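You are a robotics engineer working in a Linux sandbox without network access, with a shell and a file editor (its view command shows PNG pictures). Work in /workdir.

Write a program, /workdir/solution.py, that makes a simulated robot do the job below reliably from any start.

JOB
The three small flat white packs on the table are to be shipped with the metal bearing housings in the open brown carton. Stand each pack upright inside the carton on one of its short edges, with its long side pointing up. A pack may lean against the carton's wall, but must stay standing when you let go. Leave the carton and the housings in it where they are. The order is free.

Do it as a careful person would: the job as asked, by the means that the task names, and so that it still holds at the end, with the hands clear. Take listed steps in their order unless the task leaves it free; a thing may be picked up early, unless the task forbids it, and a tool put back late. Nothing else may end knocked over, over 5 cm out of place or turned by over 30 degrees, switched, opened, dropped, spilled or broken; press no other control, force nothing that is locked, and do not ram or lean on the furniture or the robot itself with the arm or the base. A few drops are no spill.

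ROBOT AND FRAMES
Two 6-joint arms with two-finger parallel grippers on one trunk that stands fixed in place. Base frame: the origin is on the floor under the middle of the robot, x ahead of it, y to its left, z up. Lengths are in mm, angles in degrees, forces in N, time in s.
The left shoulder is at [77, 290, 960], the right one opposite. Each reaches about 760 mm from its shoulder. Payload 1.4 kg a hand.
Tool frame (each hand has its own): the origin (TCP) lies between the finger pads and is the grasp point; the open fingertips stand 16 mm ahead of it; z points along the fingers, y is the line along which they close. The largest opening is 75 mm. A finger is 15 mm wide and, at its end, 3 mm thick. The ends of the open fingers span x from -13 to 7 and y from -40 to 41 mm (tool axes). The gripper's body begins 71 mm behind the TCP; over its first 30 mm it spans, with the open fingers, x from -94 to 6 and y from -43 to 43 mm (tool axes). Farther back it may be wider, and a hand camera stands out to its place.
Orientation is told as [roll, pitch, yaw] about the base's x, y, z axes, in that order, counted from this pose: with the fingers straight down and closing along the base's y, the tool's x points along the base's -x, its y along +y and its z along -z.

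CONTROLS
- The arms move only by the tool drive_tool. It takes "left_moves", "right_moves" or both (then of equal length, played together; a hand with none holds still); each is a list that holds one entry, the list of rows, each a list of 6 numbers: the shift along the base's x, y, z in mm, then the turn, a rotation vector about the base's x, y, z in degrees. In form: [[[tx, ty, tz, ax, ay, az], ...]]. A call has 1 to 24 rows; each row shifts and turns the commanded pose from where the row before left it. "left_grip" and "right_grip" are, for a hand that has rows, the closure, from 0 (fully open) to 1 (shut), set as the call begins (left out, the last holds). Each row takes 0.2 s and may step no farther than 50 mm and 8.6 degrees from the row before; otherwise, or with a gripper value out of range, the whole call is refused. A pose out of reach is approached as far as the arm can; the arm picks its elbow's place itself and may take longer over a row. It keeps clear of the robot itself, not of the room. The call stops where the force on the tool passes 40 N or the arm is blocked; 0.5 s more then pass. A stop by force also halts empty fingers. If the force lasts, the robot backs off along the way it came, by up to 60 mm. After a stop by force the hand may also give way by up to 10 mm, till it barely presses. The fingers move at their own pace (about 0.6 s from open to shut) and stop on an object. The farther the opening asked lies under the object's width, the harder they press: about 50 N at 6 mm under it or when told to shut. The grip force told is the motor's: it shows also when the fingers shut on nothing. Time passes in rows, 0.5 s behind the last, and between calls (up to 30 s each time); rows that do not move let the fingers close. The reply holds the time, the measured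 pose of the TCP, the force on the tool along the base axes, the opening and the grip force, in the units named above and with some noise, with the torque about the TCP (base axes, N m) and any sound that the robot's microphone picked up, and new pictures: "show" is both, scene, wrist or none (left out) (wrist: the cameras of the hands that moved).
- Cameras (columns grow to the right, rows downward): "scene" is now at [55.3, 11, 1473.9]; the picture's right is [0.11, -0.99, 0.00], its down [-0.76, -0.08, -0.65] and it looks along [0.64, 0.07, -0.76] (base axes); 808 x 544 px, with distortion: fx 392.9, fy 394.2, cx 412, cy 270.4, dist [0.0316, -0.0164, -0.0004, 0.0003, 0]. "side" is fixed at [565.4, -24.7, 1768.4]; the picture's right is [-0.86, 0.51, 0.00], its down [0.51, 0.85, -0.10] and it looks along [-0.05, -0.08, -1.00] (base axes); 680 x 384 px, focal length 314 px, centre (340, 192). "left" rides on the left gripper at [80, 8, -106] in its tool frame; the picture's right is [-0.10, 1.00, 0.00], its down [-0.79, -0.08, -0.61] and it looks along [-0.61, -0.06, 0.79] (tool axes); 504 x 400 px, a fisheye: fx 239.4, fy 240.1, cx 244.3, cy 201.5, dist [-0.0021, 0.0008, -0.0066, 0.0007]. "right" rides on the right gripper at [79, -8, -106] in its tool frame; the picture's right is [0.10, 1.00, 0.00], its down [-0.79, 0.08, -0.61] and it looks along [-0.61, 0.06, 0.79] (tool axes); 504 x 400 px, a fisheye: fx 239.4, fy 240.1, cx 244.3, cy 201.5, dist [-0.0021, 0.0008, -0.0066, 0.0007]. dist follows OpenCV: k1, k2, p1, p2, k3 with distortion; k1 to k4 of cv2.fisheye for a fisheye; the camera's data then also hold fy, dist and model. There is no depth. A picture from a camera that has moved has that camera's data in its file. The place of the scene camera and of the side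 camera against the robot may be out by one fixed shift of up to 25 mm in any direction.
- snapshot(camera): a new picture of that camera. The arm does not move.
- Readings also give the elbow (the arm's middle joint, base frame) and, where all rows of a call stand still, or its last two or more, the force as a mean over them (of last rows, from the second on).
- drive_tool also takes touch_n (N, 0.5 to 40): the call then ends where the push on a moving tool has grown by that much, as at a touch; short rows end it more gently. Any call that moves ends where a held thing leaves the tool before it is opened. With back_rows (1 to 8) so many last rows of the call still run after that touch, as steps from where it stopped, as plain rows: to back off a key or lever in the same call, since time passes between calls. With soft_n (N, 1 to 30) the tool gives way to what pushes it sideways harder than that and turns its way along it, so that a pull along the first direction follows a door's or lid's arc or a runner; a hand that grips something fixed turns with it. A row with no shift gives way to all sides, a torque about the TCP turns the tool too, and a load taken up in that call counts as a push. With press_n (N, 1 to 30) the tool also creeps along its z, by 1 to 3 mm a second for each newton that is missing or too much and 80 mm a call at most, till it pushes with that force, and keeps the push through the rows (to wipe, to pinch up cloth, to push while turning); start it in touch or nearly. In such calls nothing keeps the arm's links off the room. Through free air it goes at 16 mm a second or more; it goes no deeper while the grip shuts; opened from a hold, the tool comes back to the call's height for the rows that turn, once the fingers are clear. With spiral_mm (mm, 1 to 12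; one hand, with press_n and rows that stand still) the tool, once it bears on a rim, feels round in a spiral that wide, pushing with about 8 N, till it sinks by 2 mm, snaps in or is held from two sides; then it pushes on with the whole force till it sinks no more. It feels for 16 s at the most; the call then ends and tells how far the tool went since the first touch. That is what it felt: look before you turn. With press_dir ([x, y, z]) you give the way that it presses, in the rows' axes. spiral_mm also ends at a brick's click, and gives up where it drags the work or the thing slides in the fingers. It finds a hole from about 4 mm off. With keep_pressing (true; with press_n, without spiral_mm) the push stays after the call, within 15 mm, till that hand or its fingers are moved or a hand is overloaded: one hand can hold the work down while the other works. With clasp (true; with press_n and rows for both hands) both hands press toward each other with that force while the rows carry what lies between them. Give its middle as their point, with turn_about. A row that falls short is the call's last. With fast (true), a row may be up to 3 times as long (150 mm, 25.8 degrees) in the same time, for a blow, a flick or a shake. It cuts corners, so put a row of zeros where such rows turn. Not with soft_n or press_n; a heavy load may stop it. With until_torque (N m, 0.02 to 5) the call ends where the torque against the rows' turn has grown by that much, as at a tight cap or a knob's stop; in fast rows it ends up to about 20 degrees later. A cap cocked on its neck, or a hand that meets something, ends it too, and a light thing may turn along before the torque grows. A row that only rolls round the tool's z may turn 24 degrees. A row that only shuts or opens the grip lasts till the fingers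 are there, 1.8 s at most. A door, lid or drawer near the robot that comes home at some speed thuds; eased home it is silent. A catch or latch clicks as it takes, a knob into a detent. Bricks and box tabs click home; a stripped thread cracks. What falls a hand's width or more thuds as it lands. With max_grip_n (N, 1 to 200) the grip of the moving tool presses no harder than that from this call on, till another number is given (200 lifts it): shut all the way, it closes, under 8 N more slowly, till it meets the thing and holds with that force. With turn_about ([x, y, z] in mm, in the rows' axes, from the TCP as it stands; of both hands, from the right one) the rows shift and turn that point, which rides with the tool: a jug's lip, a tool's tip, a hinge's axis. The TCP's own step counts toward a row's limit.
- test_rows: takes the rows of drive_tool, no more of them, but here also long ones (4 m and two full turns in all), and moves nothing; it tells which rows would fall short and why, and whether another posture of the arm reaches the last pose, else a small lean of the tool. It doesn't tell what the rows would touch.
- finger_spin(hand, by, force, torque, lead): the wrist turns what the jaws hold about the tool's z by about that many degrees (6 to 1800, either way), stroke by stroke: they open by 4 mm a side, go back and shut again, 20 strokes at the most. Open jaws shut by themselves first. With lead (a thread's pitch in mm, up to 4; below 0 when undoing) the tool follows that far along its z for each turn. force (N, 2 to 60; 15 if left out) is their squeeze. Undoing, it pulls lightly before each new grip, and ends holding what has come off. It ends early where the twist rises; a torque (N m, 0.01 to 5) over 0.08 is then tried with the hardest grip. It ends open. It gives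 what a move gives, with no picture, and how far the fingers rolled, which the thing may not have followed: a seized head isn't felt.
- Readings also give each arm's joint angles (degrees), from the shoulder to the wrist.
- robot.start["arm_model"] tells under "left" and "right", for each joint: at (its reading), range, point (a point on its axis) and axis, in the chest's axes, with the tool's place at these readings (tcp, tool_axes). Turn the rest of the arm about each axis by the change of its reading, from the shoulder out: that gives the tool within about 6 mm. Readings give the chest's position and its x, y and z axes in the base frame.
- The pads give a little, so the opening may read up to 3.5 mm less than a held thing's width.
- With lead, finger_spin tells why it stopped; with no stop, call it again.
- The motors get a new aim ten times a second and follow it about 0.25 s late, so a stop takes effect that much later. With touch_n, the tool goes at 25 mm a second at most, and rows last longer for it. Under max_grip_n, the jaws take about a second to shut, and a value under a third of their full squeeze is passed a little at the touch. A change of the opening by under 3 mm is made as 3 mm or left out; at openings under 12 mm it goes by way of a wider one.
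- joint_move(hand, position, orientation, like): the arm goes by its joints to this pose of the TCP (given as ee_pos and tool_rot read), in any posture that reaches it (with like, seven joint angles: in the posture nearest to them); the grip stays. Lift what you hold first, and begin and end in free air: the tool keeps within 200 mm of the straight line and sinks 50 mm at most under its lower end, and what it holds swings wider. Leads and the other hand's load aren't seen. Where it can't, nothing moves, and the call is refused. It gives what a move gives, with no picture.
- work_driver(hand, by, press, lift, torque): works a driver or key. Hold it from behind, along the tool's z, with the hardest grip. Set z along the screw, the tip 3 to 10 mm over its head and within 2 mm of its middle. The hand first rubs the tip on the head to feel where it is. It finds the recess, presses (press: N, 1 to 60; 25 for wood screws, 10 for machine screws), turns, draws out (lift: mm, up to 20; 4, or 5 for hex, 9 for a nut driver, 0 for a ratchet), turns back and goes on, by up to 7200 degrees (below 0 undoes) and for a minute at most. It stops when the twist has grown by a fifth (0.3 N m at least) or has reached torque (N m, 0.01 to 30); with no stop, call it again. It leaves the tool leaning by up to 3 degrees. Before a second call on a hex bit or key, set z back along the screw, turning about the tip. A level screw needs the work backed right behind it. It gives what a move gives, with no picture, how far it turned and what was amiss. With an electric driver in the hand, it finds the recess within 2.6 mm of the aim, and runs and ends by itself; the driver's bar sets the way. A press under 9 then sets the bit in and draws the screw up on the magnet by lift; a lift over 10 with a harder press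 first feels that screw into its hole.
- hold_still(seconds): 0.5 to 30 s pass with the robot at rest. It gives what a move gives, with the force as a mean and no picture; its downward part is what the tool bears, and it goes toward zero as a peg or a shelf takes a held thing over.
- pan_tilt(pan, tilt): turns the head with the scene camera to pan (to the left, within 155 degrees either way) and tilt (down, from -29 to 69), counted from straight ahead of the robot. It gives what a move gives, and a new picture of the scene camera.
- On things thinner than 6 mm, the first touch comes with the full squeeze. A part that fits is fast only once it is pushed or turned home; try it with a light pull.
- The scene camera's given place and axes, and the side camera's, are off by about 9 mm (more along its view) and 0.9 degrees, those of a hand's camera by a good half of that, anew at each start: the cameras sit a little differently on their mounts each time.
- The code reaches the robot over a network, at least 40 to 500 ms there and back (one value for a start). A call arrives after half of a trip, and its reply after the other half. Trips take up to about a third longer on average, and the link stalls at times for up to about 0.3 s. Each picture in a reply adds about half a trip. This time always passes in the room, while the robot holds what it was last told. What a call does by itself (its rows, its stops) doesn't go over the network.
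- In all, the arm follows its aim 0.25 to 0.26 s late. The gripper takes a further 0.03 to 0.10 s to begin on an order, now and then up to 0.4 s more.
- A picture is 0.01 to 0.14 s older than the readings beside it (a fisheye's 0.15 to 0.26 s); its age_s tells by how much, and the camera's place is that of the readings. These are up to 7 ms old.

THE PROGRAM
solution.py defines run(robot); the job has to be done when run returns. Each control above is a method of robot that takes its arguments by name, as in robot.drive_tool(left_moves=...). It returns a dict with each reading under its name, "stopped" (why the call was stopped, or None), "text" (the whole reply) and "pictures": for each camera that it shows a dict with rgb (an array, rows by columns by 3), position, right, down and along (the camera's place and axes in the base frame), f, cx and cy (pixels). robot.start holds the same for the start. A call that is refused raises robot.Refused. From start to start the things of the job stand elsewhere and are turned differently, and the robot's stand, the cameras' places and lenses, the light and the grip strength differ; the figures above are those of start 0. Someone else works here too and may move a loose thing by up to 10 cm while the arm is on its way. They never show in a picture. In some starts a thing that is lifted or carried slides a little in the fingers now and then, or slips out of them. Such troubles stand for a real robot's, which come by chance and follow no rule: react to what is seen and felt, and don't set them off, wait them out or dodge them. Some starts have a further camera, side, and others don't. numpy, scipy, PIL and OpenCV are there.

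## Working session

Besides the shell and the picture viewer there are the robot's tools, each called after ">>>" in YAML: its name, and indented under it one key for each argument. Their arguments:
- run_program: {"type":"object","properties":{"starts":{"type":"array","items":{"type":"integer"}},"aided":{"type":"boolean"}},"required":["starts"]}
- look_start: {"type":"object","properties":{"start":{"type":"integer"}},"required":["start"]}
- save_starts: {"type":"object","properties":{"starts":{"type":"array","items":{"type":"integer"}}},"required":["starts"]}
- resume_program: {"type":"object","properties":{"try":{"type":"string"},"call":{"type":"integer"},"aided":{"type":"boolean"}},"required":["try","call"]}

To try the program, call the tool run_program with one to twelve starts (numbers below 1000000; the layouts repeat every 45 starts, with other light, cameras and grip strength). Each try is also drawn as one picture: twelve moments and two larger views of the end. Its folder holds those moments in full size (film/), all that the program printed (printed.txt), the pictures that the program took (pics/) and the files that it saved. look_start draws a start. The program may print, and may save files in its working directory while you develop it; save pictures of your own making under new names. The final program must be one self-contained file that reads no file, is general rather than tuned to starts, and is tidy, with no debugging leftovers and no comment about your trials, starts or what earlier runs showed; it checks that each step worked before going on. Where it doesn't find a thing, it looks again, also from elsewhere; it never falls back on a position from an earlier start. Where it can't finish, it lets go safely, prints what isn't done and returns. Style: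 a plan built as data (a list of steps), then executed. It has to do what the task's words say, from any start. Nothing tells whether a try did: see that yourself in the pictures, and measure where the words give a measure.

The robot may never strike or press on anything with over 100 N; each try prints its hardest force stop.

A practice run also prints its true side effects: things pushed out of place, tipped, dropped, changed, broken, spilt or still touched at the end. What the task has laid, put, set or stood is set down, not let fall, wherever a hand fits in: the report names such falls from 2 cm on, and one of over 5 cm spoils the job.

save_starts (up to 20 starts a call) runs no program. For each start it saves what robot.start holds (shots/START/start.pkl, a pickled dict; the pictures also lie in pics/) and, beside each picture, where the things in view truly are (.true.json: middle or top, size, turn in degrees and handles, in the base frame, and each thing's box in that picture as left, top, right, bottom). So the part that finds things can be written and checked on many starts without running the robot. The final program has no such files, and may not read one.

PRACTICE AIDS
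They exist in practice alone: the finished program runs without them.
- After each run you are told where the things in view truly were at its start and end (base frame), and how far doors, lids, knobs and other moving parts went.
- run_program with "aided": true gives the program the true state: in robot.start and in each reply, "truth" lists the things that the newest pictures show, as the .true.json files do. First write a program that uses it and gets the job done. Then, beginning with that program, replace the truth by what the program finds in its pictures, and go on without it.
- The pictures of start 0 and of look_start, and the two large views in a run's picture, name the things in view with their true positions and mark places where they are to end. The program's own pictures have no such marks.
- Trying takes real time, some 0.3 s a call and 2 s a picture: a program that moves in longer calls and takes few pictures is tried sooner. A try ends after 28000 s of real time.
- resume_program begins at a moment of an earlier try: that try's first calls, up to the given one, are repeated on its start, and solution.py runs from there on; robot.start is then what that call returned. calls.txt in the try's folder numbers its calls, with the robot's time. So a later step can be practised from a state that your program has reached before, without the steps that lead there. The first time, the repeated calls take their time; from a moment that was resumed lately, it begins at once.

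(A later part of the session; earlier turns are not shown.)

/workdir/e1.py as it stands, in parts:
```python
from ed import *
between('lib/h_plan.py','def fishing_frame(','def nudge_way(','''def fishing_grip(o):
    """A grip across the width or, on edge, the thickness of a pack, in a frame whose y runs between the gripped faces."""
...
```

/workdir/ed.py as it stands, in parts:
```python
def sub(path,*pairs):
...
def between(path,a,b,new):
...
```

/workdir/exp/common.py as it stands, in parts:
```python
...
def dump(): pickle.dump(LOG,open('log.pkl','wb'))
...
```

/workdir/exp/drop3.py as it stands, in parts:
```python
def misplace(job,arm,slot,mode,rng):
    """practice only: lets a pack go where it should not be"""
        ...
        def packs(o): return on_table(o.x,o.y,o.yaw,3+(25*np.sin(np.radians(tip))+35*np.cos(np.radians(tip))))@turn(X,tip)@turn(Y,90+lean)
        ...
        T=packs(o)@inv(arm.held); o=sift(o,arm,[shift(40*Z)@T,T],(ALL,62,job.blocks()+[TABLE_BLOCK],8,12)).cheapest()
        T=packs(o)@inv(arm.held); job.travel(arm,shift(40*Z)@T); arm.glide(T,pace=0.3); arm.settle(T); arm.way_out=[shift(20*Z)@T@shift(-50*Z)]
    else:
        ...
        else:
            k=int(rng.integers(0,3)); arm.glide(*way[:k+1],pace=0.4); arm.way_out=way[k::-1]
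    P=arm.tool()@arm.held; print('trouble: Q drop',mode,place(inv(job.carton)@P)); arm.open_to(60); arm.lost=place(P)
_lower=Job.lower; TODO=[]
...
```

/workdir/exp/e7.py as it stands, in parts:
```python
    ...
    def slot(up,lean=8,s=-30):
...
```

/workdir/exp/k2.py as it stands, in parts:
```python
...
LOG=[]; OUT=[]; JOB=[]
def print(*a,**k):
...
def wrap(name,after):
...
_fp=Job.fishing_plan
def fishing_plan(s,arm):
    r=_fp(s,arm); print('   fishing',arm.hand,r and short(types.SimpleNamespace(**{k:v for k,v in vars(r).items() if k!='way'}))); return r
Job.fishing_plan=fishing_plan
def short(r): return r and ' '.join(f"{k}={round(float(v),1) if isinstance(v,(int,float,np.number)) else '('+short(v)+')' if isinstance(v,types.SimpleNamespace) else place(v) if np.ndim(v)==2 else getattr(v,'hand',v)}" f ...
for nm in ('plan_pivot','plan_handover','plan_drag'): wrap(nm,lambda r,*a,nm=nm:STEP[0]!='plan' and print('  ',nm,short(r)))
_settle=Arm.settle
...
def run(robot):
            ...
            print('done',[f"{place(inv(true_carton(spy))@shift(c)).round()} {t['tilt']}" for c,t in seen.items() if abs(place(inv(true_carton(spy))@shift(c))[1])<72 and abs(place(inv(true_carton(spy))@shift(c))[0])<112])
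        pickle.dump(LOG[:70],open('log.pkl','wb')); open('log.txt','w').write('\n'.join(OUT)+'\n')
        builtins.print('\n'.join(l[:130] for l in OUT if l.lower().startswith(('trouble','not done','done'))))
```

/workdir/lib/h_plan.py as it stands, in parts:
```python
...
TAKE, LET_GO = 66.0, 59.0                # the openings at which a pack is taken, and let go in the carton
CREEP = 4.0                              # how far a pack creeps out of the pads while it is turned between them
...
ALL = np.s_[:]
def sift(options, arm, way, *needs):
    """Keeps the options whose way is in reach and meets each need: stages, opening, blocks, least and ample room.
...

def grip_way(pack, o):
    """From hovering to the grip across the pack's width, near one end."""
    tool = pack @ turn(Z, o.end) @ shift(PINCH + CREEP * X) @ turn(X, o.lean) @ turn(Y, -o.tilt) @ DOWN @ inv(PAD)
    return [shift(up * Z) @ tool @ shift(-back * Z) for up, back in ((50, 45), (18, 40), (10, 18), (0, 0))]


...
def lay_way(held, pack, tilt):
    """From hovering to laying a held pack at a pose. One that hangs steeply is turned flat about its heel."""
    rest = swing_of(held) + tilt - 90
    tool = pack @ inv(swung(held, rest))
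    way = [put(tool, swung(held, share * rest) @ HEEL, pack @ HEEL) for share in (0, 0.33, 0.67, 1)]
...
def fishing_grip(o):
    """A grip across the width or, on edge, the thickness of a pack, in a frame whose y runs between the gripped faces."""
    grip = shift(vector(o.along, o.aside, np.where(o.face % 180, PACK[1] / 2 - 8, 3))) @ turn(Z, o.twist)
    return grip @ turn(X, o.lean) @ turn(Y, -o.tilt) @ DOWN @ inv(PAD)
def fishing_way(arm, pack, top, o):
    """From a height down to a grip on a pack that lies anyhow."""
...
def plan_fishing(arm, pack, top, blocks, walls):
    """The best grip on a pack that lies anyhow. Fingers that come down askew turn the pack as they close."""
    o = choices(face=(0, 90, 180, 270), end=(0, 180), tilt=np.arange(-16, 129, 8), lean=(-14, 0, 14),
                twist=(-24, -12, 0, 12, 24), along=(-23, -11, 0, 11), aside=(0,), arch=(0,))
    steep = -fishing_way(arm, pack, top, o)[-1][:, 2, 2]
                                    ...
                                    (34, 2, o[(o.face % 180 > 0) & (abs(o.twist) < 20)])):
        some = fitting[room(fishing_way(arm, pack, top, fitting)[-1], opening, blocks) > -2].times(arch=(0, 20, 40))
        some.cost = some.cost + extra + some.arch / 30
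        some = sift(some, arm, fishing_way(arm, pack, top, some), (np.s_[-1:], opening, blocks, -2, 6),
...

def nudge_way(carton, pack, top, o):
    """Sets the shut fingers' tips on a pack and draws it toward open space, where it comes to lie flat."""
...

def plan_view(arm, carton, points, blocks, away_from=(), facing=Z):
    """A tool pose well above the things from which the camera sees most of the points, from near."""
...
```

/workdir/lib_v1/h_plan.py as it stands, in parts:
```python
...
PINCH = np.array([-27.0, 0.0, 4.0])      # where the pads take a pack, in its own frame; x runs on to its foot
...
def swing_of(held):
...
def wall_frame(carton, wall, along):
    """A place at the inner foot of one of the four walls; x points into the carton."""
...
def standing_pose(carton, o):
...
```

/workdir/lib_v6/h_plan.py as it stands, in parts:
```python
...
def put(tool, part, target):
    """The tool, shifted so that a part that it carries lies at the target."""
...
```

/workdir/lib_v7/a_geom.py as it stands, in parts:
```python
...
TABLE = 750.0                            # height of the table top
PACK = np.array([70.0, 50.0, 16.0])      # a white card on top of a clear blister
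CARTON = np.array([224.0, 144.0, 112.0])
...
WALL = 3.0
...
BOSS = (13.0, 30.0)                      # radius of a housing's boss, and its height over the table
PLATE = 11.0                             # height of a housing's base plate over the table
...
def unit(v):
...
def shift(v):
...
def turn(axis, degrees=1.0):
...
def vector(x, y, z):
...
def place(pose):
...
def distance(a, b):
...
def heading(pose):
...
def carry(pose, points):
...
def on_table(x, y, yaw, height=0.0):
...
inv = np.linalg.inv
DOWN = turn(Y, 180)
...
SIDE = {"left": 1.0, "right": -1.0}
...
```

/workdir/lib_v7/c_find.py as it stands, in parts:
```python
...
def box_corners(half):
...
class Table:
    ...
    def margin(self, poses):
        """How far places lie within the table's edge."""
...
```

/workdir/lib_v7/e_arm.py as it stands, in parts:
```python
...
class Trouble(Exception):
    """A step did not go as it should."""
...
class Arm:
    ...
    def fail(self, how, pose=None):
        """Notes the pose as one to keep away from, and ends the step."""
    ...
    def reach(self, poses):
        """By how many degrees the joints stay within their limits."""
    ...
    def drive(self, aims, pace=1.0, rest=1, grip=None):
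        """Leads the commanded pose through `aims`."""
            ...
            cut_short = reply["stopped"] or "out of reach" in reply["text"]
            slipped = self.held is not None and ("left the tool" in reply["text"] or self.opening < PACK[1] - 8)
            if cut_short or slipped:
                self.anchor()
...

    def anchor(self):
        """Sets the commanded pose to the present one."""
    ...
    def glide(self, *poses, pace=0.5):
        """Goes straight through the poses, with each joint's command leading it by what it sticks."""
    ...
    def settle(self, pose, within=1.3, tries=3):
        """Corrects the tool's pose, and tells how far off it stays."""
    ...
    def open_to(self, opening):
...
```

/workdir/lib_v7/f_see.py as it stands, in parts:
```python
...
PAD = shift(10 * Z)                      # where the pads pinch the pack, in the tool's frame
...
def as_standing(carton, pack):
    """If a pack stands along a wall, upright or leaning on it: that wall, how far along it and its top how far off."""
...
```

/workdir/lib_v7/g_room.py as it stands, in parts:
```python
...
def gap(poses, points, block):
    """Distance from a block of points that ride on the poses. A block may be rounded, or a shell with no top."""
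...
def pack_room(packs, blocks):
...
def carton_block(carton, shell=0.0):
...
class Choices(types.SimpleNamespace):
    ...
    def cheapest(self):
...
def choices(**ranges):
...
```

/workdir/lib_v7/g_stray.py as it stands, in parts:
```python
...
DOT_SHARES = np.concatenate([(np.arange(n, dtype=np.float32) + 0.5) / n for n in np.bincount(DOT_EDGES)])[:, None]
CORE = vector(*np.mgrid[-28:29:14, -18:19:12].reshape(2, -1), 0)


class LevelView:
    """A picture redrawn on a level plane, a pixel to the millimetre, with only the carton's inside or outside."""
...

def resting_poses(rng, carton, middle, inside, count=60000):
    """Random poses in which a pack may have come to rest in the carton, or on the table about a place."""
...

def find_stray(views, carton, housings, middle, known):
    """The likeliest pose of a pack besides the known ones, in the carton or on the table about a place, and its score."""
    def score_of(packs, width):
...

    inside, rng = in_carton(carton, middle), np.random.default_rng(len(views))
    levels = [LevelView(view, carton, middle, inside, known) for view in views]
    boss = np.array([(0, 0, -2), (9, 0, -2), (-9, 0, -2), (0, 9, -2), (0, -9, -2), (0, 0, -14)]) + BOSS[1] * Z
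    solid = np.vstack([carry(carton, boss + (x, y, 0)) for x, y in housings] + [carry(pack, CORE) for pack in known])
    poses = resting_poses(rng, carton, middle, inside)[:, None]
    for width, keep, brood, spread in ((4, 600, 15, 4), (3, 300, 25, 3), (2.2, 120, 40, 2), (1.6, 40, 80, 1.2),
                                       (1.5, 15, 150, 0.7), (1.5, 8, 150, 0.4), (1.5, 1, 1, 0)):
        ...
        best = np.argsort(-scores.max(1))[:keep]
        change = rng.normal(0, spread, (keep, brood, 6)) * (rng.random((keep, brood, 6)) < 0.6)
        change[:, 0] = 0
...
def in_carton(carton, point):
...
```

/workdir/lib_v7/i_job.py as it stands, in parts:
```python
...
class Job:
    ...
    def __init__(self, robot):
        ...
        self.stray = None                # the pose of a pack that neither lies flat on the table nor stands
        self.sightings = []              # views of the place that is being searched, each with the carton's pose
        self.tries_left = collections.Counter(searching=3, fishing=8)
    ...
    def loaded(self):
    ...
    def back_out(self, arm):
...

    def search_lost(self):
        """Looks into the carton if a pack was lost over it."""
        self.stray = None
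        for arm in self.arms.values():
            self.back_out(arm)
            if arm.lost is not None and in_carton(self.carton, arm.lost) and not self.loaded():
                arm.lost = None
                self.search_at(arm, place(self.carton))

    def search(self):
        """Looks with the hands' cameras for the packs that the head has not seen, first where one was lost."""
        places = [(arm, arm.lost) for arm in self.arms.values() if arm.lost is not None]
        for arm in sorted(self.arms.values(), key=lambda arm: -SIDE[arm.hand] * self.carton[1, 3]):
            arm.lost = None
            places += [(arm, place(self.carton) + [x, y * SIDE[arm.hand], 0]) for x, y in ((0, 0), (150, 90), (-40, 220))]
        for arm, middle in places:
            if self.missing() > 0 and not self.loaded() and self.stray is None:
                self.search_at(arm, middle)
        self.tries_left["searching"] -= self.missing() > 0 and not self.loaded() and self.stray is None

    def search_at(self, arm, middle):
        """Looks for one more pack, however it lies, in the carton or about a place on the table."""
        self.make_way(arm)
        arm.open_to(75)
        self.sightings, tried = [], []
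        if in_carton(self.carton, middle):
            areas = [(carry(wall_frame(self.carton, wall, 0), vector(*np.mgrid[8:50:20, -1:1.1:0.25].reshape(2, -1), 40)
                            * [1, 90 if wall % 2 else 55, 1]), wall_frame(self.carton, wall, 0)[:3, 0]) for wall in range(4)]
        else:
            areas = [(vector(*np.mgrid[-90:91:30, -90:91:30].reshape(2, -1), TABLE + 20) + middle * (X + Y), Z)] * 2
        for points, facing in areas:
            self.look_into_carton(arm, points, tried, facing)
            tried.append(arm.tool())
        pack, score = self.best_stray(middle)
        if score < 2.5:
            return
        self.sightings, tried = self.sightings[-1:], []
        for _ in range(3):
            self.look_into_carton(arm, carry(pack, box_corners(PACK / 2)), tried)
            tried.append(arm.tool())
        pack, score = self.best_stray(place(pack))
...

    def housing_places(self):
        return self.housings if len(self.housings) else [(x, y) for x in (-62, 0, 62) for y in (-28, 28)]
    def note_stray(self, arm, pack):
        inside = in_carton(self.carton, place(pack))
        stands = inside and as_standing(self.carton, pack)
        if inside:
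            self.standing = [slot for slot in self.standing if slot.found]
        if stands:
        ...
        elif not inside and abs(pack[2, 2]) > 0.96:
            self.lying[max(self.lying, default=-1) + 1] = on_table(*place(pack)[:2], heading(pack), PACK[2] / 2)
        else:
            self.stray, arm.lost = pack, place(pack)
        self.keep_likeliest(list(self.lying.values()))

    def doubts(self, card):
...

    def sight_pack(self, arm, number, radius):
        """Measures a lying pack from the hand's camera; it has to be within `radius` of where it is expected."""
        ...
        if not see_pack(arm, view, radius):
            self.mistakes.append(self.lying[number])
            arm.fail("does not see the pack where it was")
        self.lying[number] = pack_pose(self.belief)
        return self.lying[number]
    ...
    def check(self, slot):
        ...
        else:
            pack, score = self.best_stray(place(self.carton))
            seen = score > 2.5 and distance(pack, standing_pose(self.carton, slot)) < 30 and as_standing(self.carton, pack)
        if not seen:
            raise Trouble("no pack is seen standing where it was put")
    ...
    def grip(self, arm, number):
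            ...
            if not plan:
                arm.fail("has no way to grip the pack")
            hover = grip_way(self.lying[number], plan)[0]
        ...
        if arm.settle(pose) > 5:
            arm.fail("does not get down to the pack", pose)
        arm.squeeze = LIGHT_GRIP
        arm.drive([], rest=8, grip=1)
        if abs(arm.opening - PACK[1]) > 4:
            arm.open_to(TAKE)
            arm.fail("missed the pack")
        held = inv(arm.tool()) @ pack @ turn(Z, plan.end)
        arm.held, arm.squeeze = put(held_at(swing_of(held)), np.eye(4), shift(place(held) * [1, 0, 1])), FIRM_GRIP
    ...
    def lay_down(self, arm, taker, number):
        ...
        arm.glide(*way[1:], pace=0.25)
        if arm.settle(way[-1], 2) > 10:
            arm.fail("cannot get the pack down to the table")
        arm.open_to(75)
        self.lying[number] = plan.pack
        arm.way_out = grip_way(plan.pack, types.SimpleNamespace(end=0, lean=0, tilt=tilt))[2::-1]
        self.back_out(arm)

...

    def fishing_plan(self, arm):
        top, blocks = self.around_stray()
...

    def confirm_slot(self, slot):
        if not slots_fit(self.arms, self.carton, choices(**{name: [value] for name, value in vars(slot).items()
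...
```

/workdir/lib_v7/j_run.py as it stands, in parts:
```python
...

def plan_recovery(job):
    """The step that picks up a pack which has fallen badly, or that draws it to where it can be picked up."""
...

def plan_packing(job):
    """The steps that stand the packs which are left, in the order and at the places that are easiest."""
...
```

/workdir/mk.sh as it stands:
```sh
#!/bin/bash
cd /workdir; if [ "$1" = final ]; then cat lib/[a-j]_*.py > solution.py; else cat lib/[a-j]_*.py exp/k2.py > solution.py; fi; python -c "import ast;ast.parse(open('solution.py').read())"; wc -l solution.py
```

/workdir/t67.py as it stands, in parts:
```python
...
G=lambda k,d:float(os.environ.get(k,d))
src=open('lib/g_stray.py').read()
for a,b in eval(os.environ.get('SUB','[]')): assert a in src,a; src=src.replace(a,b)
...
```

```bash
cd /workdir && cat > e2.py <<'E'
from ed import *
sub('lib/g_stray.py',
("""CORE = vector(*np.mgrid[-28:29:14, -18:19:12].reshape(2, -1), 0)
""","""CORE = vector(*np.mgrid[-28:29:14, -18:19:12].reshape(2, -1), 0)
DICE = np.random.default_rng(0)
"""),
("""    inside, rng = in_carton(carton, middle), np.random.default_rng(len(views))
    levels = [LevelView(view, carton, middle, inside, known) for view in views]
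""","""    inside = in_carton(carton, place(poses[0]))
    levels = [LevelView(view, carton, place(poses).mean(0), inside, known) for view in views]
"""),
("    poses = resting_poses(rng, carton, middle, inside)[:, None]\n","    poses = poses[:, None]\n"),
("change = rng.normal(0, spread, (keep, brood, 6)) * (rng.random((keep, brood, 6)) < 0.6)","change = DICE.normal(0, spread, (len(best), brood, 6)) * (DICE.random((len(best), brood, 6)) < 0.6)"),
("""def find_stray(views, carton, housings, middle, known):
    \"\"\"The likeliest pose of a pack besides the known ones, in the carton or on the table about a place, and its score.\"\"\"""",
"""def find_stray(views, carton, housings, known, poses):
    \"\"\"The likeliest pose of a pack besides the known ones, bred from the given poses, and its score.\"\"\""""))
between('lib/g_stray.py','def resting_poses(','def find_stray(','''def resting_poses(carton, middle, span, count=60000):
    """Random poses in which a pack may have come to rest within `span` of a place in the carton or on the table."""
    inside = in_carton(carton, middle)
    yaw = np.where(DICE.random(count) < 0.5, DICE.uniform(0, 180, count), DICE.normal(DICE.choice((0, 90), count), 5))
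    lean = DICE.normal(0, DICE.choice((3, 10, 25) if inside else (1, 1, 15), (count, 1)), (count, 3))
    poses = turn(Z, yaw) @ turn(lean) @ turn(np.eye(3), (90, 90, 0))[DICE.integers(0, 3, count)]
    half = abs(poses[:, :3, :3]) @ PACK / 2
    limit = CARTON[:2] / 2 - WALL - 2 - half[:, :2] if inside else np.inf
    spot = place(inv(carton) @ shift(middle))[:2] + np.minimum(span, 1.15 * limit) * DICE.uniform(-1, 1, (count, 2))
    height = np.maximum(half[:, 2] + DICE.choice((3, 3, PLATE, 20, BOSS[1]), count), DICE.uniform(28, 38, count))
    return carton @ shift(np.c_[np.clip(spot, -limit, limit), height if inside else half[:, 2]]) @ poses


''')
between('lib/h_plan.py','def nudge_way(','def plan_view(','''def nudge_way(pack, move, top, o):
    """Sets the shut fingers' tips on a pack's upper side and draws it along."""
    upper = abs(pack[2, :3]).argmax()
    crown = place(pack) + pack[:3, upper] * np.sign(pack[2, upper]) * PACK[upper] / 2
    crown = crown + np.multiply.outer(o.ahead, unit(move)) + np.multiply.outer(o.aside, np.cross(Z, unit(move)))
    tool = turn(Z, o.yaw) @ turn(Y, -o.tilt) @ turn(X, o.lean) @ DOWN
    return [put(tool, shift(16 * Z), shift(crown + share * move + up * Z))
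            for share, up in ((0.4, top - pack[2, 3] - 35), (0, 10), (0, 0), (1, 0), (1, 30))]


def plan_nudge(arm, pack, move, top, blocks):
    """A way to draw a flat pack along, or to tip one over that is on edge; that one is best taken from behind."""
    ahead = (0, 8, 16) if lies_flat(pack) else (-6, -2, 2, 6)
    o = choices(yaw=np.arange(0, 360, 15), tilt=np.arange(-8, 45, 4), lean=np.arange(-30, 31, 10), ahead=ahead,
                aside=(-15, 0, 15))
    o.cost = (o.tilt / 20) ** 2 + (o.lean / 20) ** 2 + (o.ahead - ahead[0]) / 2 + abs(o.aside) / 5
    o = o[arm.reach(nudge_way(pack, move, top, o)[2]) > 3.5]
    return sift(o, arm, nudge_way(pack, move, top, o), (ALL, 0, blocks, -2, 2)).cheapest()


def lies_flat(pack):
    return abs(pack[2, 2]) > 0.75


''')
sub('lib/h_plan.py',
("""    return [shift(up * Z) @ tool @ shift(-back * Z) for up, back in ((50, 45), (18, 40), (10, 18), (0, 0))]
""","""    return way_to(tool)
"""),
("def grip_way(pack, o):",'''def way_to(tool):
    """From hovering to a tool pose at the table."""
    return [shift(up * Z) @ tool @ shift(-back * Z) for up, back in ((50, 45), (18, 40), (10, 18), (0, 0))]


def grip_way(pack, o):'''),
("""    tool = pack @ turn(Z, o.end) @ shift(PINCH + CREEP * X) @ turn(X, o.lean) @ turn(Y, -o.tilt) @ DOWN @ inv(PAD)
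    return way_to(tool)""","""    return way_to(pack @ turn(Z, o.end) @ shift(PINCH + CREEP * X) @ turn(X, o.lean) @ turn(Y, -o.tilt) @ DOWN @ inv(PAD))"""),
("""    \"\"\"From hovering to laying a held pack at a pose. One that hangs steeply is turned flat about its heel.\"\"\"
    rest = swing_of(held) + tilt - 90
""","""    \"\"\"From hovering to laying a held pack at a pose. One that hangs steeply is turned flat about its heel,
    and one that is held by its thickness is leaned over so far that it settles flat.\"\"\"
    if abs(held[1, 2]) > 0.5:
        pack = pack @ shift(17 * Z) @ turn(X, 55)
    rest = swing_of(held) + tilt - 90
"""),
("""vector(o.along, o.aside, np.where""","""vector(o.along, 0, np.where"""),
("along=(-23, -11, 0, 11), aside=(0,), arch=(0,))","along=(-23, -11, 0, 11), arch=(0,))"))
sub('lib/e_arm.py',("""            slipped = self.held is not None and ("left the tool" in reply["text"] or self.opening < PACK[1] - 8)
""","""            slipped = self.held is not None and ("left the tool" in reply["text"] or not self.grips(self.held))
"""),
("    def anchor(self):",'''    def grips(self, held):
        """Whether the fingers stand as wide as a pack that has this pose in the tool's frame."""
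        return abs(self.opening - abs(held[1, :3]) @ PACK) < 5

    def anchor(self):'''))
between('lib/i_job.py','    def search_lost(','    def housing_places(','''    def search_lost(self):
        """Notes where a pack was lost, and looks into the carton at once if it was over that."""
        self.stray = None
        for arm in self.arms.values():
            self.back_out(arm)
            if arm.lost is not None:
                self.leads, arm.lost = [(arm, arm.lost), *self.leads[:2]], None
                if in_carton(self.carton, self.leads[0][1]) and not self.loaded():
                    self.search_at(*self.leads[0])

    def search(self):
        """Looks with the hands' cameras for the packs that the head has not seen, first where one was lost."""
        def wanted():
            return self.missing() > 0 and not self.loaded() and self.stray is None

        arms = sorted(self.arms.values(), key=lambda arm: -SIDE[arm.hand] * self.carton[1, 3])
        places = [(arm, place(self.carton) + [x, y * SIDE[arm.hand], 0])
                  for x, y in ((0, 0), (-170, 90), (0, 210), (150, 90)) for arm in arms]
        doubted = [(self.arms["left" if pack[1, 3] > 0 else "right"], place(pack))
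                   for pack in self.lying.values() if self.doubts(pack)]
        for arm, middle in self.leads[:1] + doubted + self.leads[1:] + places:
            if wanted():
                with contextlib.suppress(Trouble):
                    self.search_at(arm, middle)
        self.tries_left["searching"] -= wanted()

    def search_at(self, arm, middle):
        """Looks for one more pack, however it lies, in the carton or about a place on the table.

        The longer the search has been in vain, the fainter a likeness is taken up."""
        self.make_way(arm)
        arm.open_to(75)
        self.sightings, tried, least = [], [], 1.6 + 0.6 * self.tries_left["searching"]
        if in_carton(self.carton, middle):
            middle = place(self.carton)
            areas = [(carry(wall_frame(self.carton, wall, 0), vector(*np.mgrid[8:50:20, -1:1.1:0.25].reshape(2, -1), 40)
                            * [1, 90 if wall % 2 else 55, 1]), wall_frame(self.carton, wall, 0)[:3, 0]) for wall in range(4)]
        else:
            areas = [(vector(*np.mgrid[-90:91:30, -90:91:30].reshape(2, -1), TABLE + 20) + middle * (X + Y), Z)] * 2
        for points, facing in areas:
            self.look_into_carton(arm, points, tried, facing)
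            tried.append(arm.tool())
        pack, score = self.best_stray(middle, 120)
        if score < least - 1.6:
            return
        self.sightings, tried = self.sightings[-1:], []
        inward = np.sign(pack[:3, 2] @ (place(self.carton) - place(pack))) * pack[:3, 2]
        for facing in (Z, inward, -inward):
            self.look_into_carton(arm, carry(pack, box_corners(PACK / 2)), tried, facing)
            tried.append(arm.tool())
        pack, score = self.best_stray(place(pack), 25)
        if score > least:
            self.note_stray(arm, pack)

    def best_stray(self, middle, span):
        """The likeliest pose for a further pack within `span` of a place, in the views taken, and its score."""
        views = [copy.copy(view) for view, _ in self.sightings]
        for view, (_, carton) in zip(views, self.sightings):
            view.pose = self.carton @ inv(carton) @ view.pose
        known = [standing_pose(self.carton, slot, slot.out) for slot in self.standing if slot.found]
        known += [pack for pack in self.lying.values() if not self.doubts(pack)]
        poses = resting_poses(self.carton, middle, span)
        if not in_carton(self.carton, middle):
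            clear = np.min([gap(poses, [0 * X], block)[:, 0] for block in self.blocks(*self.lying, STRAY)], axis=0)
            poses = poses[(clear > 5) & (self.table.margin(poses) > -30)]
        if not len(poses):
            raise Trouble("no pack can lie there")
        return find_stray(views, self.carton, self.housing_places(), known, poses)

''')
sub('lib/i_job.py',
("""        self.sightings = []              # views""","""        self.leads = []                  # the last places at which a pack was lost, each with the arm that lost it
        self.sightings = []              # views"""),
("""            self.lying[max(self.lying, default=-1) + 1] = on_table(*place(pack)[:2], heading(pack), PACK[2] / 2)
        else:
            self.stray, arm.lost = pack, place(pack)
        self.keep_likeliest(list(self.lying.values()))
""","""            cards.append(on_table(*place(pack)[:2], heading(pack), PACK[2] / 2))
            self.mistakes = [card for card in self.mistakes if distance(card, pack) > 45]
        else:
            self.stray, arm.lost = pack, place(pack)
        self.keep_likeliest(cards)
"""),
("""        stands = inside and as_standing(self.carton, pack)
""","""        stands = inside and as_standing(self.carton, pack)
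        cards = [card for card in self.lying.values() if distance(card, pack) > 45]
"""),
("""            self.mistakes.append(self.lying[number])
            arm.fail("does not see the pack where it was")
""","""            self.mistake(arm, number, "does not see the pack where it was")
"""),
("""    def sight_pack(self,""",'''    def mistake(self, arm, number, how, pose=None):
        """Ends a step on a pack that does not seem to lie as it was thought to."""
        self.mistakes.append(self.lying[number])
        arm.fail(how, pose)

    def sight_pack(self,'''),
("""                arm.fail("has no way to grip the pack")""","""                self.mistake(arm, number, "has no way to grip the pack")"""),
("""            arm.fail("does not get down to the pack", pose)""","""            self.mistake(arm, number, "does not get down to the pack", pose)"""),
("""        if abs(arm.opening - PACK[1]) > 4:
            arm.open_to(TAKE)
            arm.fail("missed the pack")
""","""        if not arm.grips(np.eye(4)):
            arm.open_to(TAKE)
            self.mistake(arm, number, "missed the pack")
"""),
("""            pack, score = self.best_stray(place(self.carton))
            seen = score > 2.5 and distance(pack, standing_pose(self.carton, slot)) < 30 and as_standing(self.carton, pack)
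""","""            pack, score = self.best_stray(place(pack), 25)
            seen = score > 2.5 and as_standing(self.carton, pack)
"""),
("""        if arm.settle(way[-1], 2) > 10:
""","""        if arm.settle(way[-1], 2) > 10 and place(arm.tool())[2] - place(way[-1])[2] > 18:
"""),
("""        arm.way_out = grip_way(plan.pack, types.SimpleNamespace(end=0, lean=0, tilt=tilt))[2::-1]
""","""        arm.way_out = way_to(way[-1])[2::-1]
"""))
between('lib/i_job.py','    def fishing_plan(','    def confirm_slot(','''    def fishing_plan(self, arm, move=0 * X):
        """How an arm can grip the stray pack, once that has been drawn along by `move`."""
        top, blocks = self.around_stray()
        plan = plan_fishing(arm, shift(move) @ self.stray, top, blocks, [carton_block(self.carton, WALL)])
        if plan:
            plan.way = fishing_way(arm, self.stray, top, plan)
        return plan

    def fish(self, arm):
        """Grips a stray pack and lifts it clear."""
        self.make_way(arm)
        arm.open_to(75)
        self.travel(arm, self.fishing_plan(arm).way[0])
        self.add_sighting(arm)
        self.stray = self.best_stray(place(self.stray), 6)[0]
        plan = self.fishing_plan(arm)
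        if not plan:
            arm.fail("has no way to grip the fallen pack")
        self.travel(arm, plan.way[0])
        arm.open_to(plan.opening)
        for stage, pose in enumerate(plan.way[1:]):
            arm.way_out = plan.way[stage::-1]
            arm.glide(pose, pace=0.25)
            if arm.settle(pose, 1.5) > 7:
                arm.fail("does not get down to the fallen pack", pose)
        arm.squeeze = FIRM_GRIP
        arm.drive([], rest=8, grip=1)
        plan.twist = plan.lean = 0
        held = inv(fishing_grip(plan)) @ turn(X, plan.face % 180)
        if not arm.grips(held):
            arm.open_to(plan.opening)
            arm.fail("missed the fallen pack")
        self.stray, arm.lost, arm.held, arm.loose = None, None, held, True
        self.back_out(arm)

    def nudge(self, arm, way):
        """Draws a stray pack that cannot be gripped into the open."""
        self.make_way(arm)
        self.travel(arm, way[0])
        arm.open_to(0)
        arm.way_out = [way[4], way[0]]
        arm.glide(way[1], pace=0.3)
        arm.settle(way[1], 2)
        arm.glide(*shift(-14 * Z) @ way[2:4], pace=0.1)
        self.back_out(arm)
        middle, self.stray = place(self.stray), None
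        self.search_at(arm, middle)

''')
between('lib/j_run.py','def plan_recovery(','def plan_packing(','''def stray_moves(job):
    """Moves that may bring the stray pack to where it can be gripped, the most promising first."""
    def cost_after(move):
        plans = [job.fishing_plan(arm, move) for arm in job.arms.values()]
        return (min((plan.cost for plan in plans if plan), default=NO_WAY)
                + distance(shift(move) @ job.stray, job.carton) / 20 * (1 if inside else -1))

    inside, face = in_carton(job.carton, place(job.stray)), unit(job.stray[:3, 2] * (X + Y))
    if not lies_flat(job.stray):
        return [30 * face * np.sign(face @ (place(job.carton) - place(job.stray))) * (1 if inside else -1)]
    moves = [turn(Z, toward)[:3, 0] * length for toward in range(0, 360, 45) for length in (25, 50)]
    return sorted((move for move in moves if pack_room(shift(move) @ job.stray, [carton_block(job.carton, WALL)]) > -4),
                  key=cost_after)[:4]


def plan_recovery(job):
    """The step that picks up a pack which has fallen badly, or that draws it to where it can be picked up."""
    if job.stray is None or job.loaded() or job.tries_left["fishing"] <= 0:
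        return []
    job.tries_left["fishing"] -= 1
    grips = [(plan.cost, hand) for hand, arm in job.arms.items() if (plan := job.fishing_plan(arm))]
    fishing = [Step("pick up the fallen pack", job.fish, (job.arms[hand],)) for _, hand in sorted(grips)[:1]]
    if grips and min(grips)[0] < HANDOVER:
        return fishing
    top, blocks = job.around_stray()
    for move in stray_moves(job):
        nudges = [(plan, arm) for arm in job.arms.values() if (plan := plan_nudge(arm, job.stray, move, top, blocks))]
        if nudges:
            plan, arm = min(nudges, key=lambda nudge: nudge[0].cost)
            return [Step("draw the fallen pack into the open", job.nudge, (arm, nudge_way(job.stray, move, top, plan)))]
    return fishing


''')
E
python e2.py; grep -n "class Table" -A50 lib/c_find.py
```

```text
163:class Table:
164-    """The table top: what lies between the things on it, and the even patch of that tint around them."""
165-
166-    def __init__(self, view, things):
167-        self.outline = np.zeros((0, 2), np.float32)
168-        self.include(things)
169-        points = vector(*np.mgrid[100:950:5, -850:750:5], TABLE)
170-        pixels = view.project(points)
171-        soft = np.log(cv2.GaussianBlur(view.rgb, (0, 0), 0.8) + 10)
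172-        light, tint = sample(soft[..., 1], pixels), sample(soft[..., 1] - soft[..., 2], pixels)
173-        even = cv2.morphologyEx(light, cv2.MORPH_GRADIENT, np.ones((3, 3), np.uint8)) < 0.11
174-        even &= sample(view.clear, pixels, cv2.INTER_NEAREST) > 0
175-        near = even & (self.margin(shift(points)) > 0)
176-        tint = cv2.blur(tint, (3, 3))
177-        even &= abs(tint - np.median(tint[near] if near.any() else 0)) < 0.04
178-        patches = cv2.connectedComponents(cv2.erode(even.astype(np.uint8), np.ones((3, 3), np.uint8)))[1]
179-        touching = np.nonzero(np.bincount(patches[near], minlength=1)[1:] > 25)[0] + 1
180-        self.include(points[np.isin(patches, touching)])
181-
182-    def include(self, points):
183-        """Adds points that are known to be on the table, and all between them."""
184-        self.outline = cv2.convexHull(np.vstack([self.outline, np.asarray(points)[:, :2]]).astype(np.float32))[:, 0]
185-
186-    def press_face(self, things):
187-        """The foot of the press's front, with x pointing into the press; None if the table's edges are unclear."""
188-        sides = np.roll(self.outline, -1, 0) - self.outline
189-        yaws = np.degrees(np.arctan2(sides[:, 1], sides[:, 0]))
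190-        agreeing = (abs((yaws[:, None] - yaws + 45) % 90 - 45) < 4) * np.linalg.norm(sides, axis=1)
191-        best, faces = agreeing[agreeing.sum(1).argmax()], []
192-        for yaw in yaws[best.argmax()] % 90 + np.array([-90, 0]):
193-            corners = carry(inv(on_table(0, 0, yaw)), vector(*self.outline.T, TABLE))
194-            face = on_table(0, 0, yaw) @ shift((corners[:, 0].min() + PRESS_BACK) * X)
195-            if best.sum() > 800 and carry(inv(face), things)[:, 0].max() < 35:
196-                faces.append((np.ptp(corners[:, 1]) - 2 * abs(yaw), face))
197-        return max(faces, key=lambda f: f[0], default=(0, None))[1]
198-
199-    def margin(self, poses):
200-        """How far places lie within the table's edge."""
201-        inward = unit(np.roll(self.outline, -1, 0) - self.outline)[:, ::-1] * [-1, 1]
202-        return ((place(poses)[..., None, :2] - self.outline) * inward).sum(-1).min(-1)
```

```bash
cd /workdir && cat > e3.py <<'E'
from ed import *
sub('lib/i_job.py',
("""        else:
            self.stray, arm.lost = pack, place(pack)
        self.keep_likeliest(cards)
""","""        else:
            self.lying, self.stray, arm.lost = dict(enumerate(cards)), pack, place(pack)
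            return
        self.keep_likeliest(cards)
"""),
("""        self.stray, arm.lost, arm.held, arm.loose = None, None, held, True
""","""        self.stray, arm.lost, arm.held, arm.loose = None, None, held, True
        self.keep_likeliest(list(self.lying.values()))
"""))
sub('exp/drop3.py',
("""        T=packs(o)@inv(arm.held); job.travel(""","""        if o is None: return misplace(job,arm,slot,'over',rng)
        T=packs(o)@inv(arm.held); job.travel("""),
("""        else:
            k=int(rng""","""        elif mode=='gap':
            n=wall_frame(job.carton,slot.wall,slot.along)[:3,0]; P=way[1]@arm.held
            Ts=[shift(place(P)+12*Z)@turn(n,a)@shift(-place(P))@way[1] for a in (50,-50,35,-35,20,-20)]
            Ts=[T for T in Ts if arm.reach(T)>2 and room(T,60,walls_of(job.carton)+job.press)>0]+[way[1]]
            arm.glide(Ts[0],pace=0.4); arm.way_out=[way[0]]
        else:
            k=int(rng"""))
sub('exp/k2.py',("""    r=_fp(s,arm); print('   fishing',arm.hand,r and short(types.SimpleNamespace(**{k:v for k,v in vars(r).items() if k!='way'}))); return r""",
"""    r=_fp(s,arm,*a)
    if not a: print('   fishing',arm.hand,r and short(types.SimpleNamespace(**{k:v for k,v in vars(r).items() if k!='way'})))
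    return r"""),("def fishing_plan(s,arm):","def fishing_plan(s,arm,*a):"),
("for nm in ('plan_pivot',","wrap('plan_nudge',lambda r,arm,p,m,*a:print('   nudge',arm.hand,m,short(r)))\nfor nm in ('plan_pivot',"),
("pickle.dump(LOG[:70]","pickle.dump(LOG[:110]"))
E
python e3.py; ./mk.sh; cat exp/drop3.py >> solution.py; echo "MODES=[['edge','gap',None,'over'],['over',None,'edge'],['gap',None,'stand'],['edge','over',None]]" >> solution.py; cat > t70.py <<'E'
from t15 import *
j=job(1); j.lying={}; C=j.carton
for P in (wall_frame(C,1,50)@shift([10,0,25])@turn(Z,90)@turn(X,90), C@shift([70,0,38])@turn(Z,90), on_table(350,200,30,25)@turn(X,90), on_table(350,200,30,35)@turn(Y,90)):
    j.stray=P; t=time.time(); p=plan_recovery(j); print([s.what for s in p],time.time()-t)
    g=j.fishing_plan(j.arms['left'])
    if g:
        print({k:v for k,v in vars(g).items() if k!='way'}); g.twist=g.lean=0; held=inv(fishing_grip(g))@turn(X,g.face%180); print(held.round(2),swing_of(held))
        tilt=min(90-swing_of(held),48); h=plan_handover(j.arms['left'],tilt,j.arms['left'],j.blocks(),j.table); w=np.array(lay_way(held,h.pack,tilt)); print(j.arms['left'].reach(w),room(w,75,[TABLE_BLOCK]),pack_room(w@held,[TABLE_BLOCK]))
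E
OMP_NUM_THREADS=1 python t70.py
```

```text
2291 solution.py
['pick up the fallen pack'] 0.23490357398986816
{'cost': np.float64(11.352070690109542), 'face': np.int64(270), 'end': np.int64(180), 'tilt': np.int64(48), 'lean': np.int64(0), 'twist': np.int64(0), 'along': np.int64(11), 'arch': np.int64(20), 'opening': np.int64(72)}
[[-0.7 -0.7 -0.  20. ]
 [ 0.   0.  -1.   0. ]
 [ 0.7 -0.7 -0.  13.2]
 [ 0.   0.   0.   1. ]] 41.99999999999999
[9.9 8.6 8.6 8.6 8.6] [43.1  8.1  8.1  8.1  8.1] [34.9 -0.1 -0.1 -0.1 -0.1]
['draw the fallen pack into the open'] 7.775176286697388
['pick up the fallen pack'] 1.6939301490783691
{'cost': np.float64(0.44452211673410374), 'face': np.int64(270), 'end': np.int64(0), 'tilt': np.int64(8), 'lean': np.int64(0), 'twist': np.int64(0), 'along': np.int64(0), 'arch': np.int64(0), 'opening': np.int64(72)}
[[-1.  -0.1 -0.   2.4]
 [ 0.   0.  -1.   0. ]
 [ 0.1 -1.  -0.  26.8]
 [ 0.   0.   0.   1. ]] 82.0
[50.9 49.  49.  49.  49. ] [45. 10. 10. 10. 10.] [34.9 -0.1 -0.1 -0.1 -0.1]
['pick up the fallen pack'] 0.45542407035827637
{'cost': np.float64(0.9548713092356701), 'face': np.int64(0), 'end': np.int64(0), 'tilt': np.int64(80), 'lean': np.int64(0), 'twist': np.int64(0), 'along': np.int64(-23), 'arch': np.int64(0), 'opening': np.int64(72)}
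[[-0.2  0.  -1.  -1. ]
 [ 0.   1.   0.   0. ]
 [ 1.   0.  -0.2 33.2]
 [ 0.   0.   0.   1. ]] 10.000000000000018
[42.5 42.5 42.2 41.9 41.8] [65.8 30.8 22.2 12.2  1.8] [ 35.    0.   -8.6 -18.6 -29.1]
```

```bash
cd /workdir && cat > e4.py <<'E'
from ed import *
sub('lib/h_plan.py',
("""        some = fitting[room(fishing_way(arm, pack, top, fitting)[-1], opening, blocks) > -2].times(arch=(0, 20, 40))
""","""        grip = fishing_way(arm, pack, top, fitting)[-1]
        some = fitting[np.minimum(room(grip, opening, blocks), room(grip, 0.6 * opening, blocks)) > -2].times(arch=(0, 20, 40))
"""))
E
python e4.py; OMP_NUM_THREADS=1 python t70.py | grep "^\['"; ./mk.sh; cat exp/drop3.py >> solution.py; echo "MODES=[['edge','gap',None,'over'],['over',None,'edge'],['gap',None,'stand'],['edge','over',None]]" >> solution.py
```

```text
['draw the fallen pack into the open'] 11.097784519195557
['draw the fallen pack into the open'] 6.65451979637146
['pick up the fallen pack'] 1.2952003479003906
['pick up the fallen pack'] 0.3712496757507324
2292 solution.py
```

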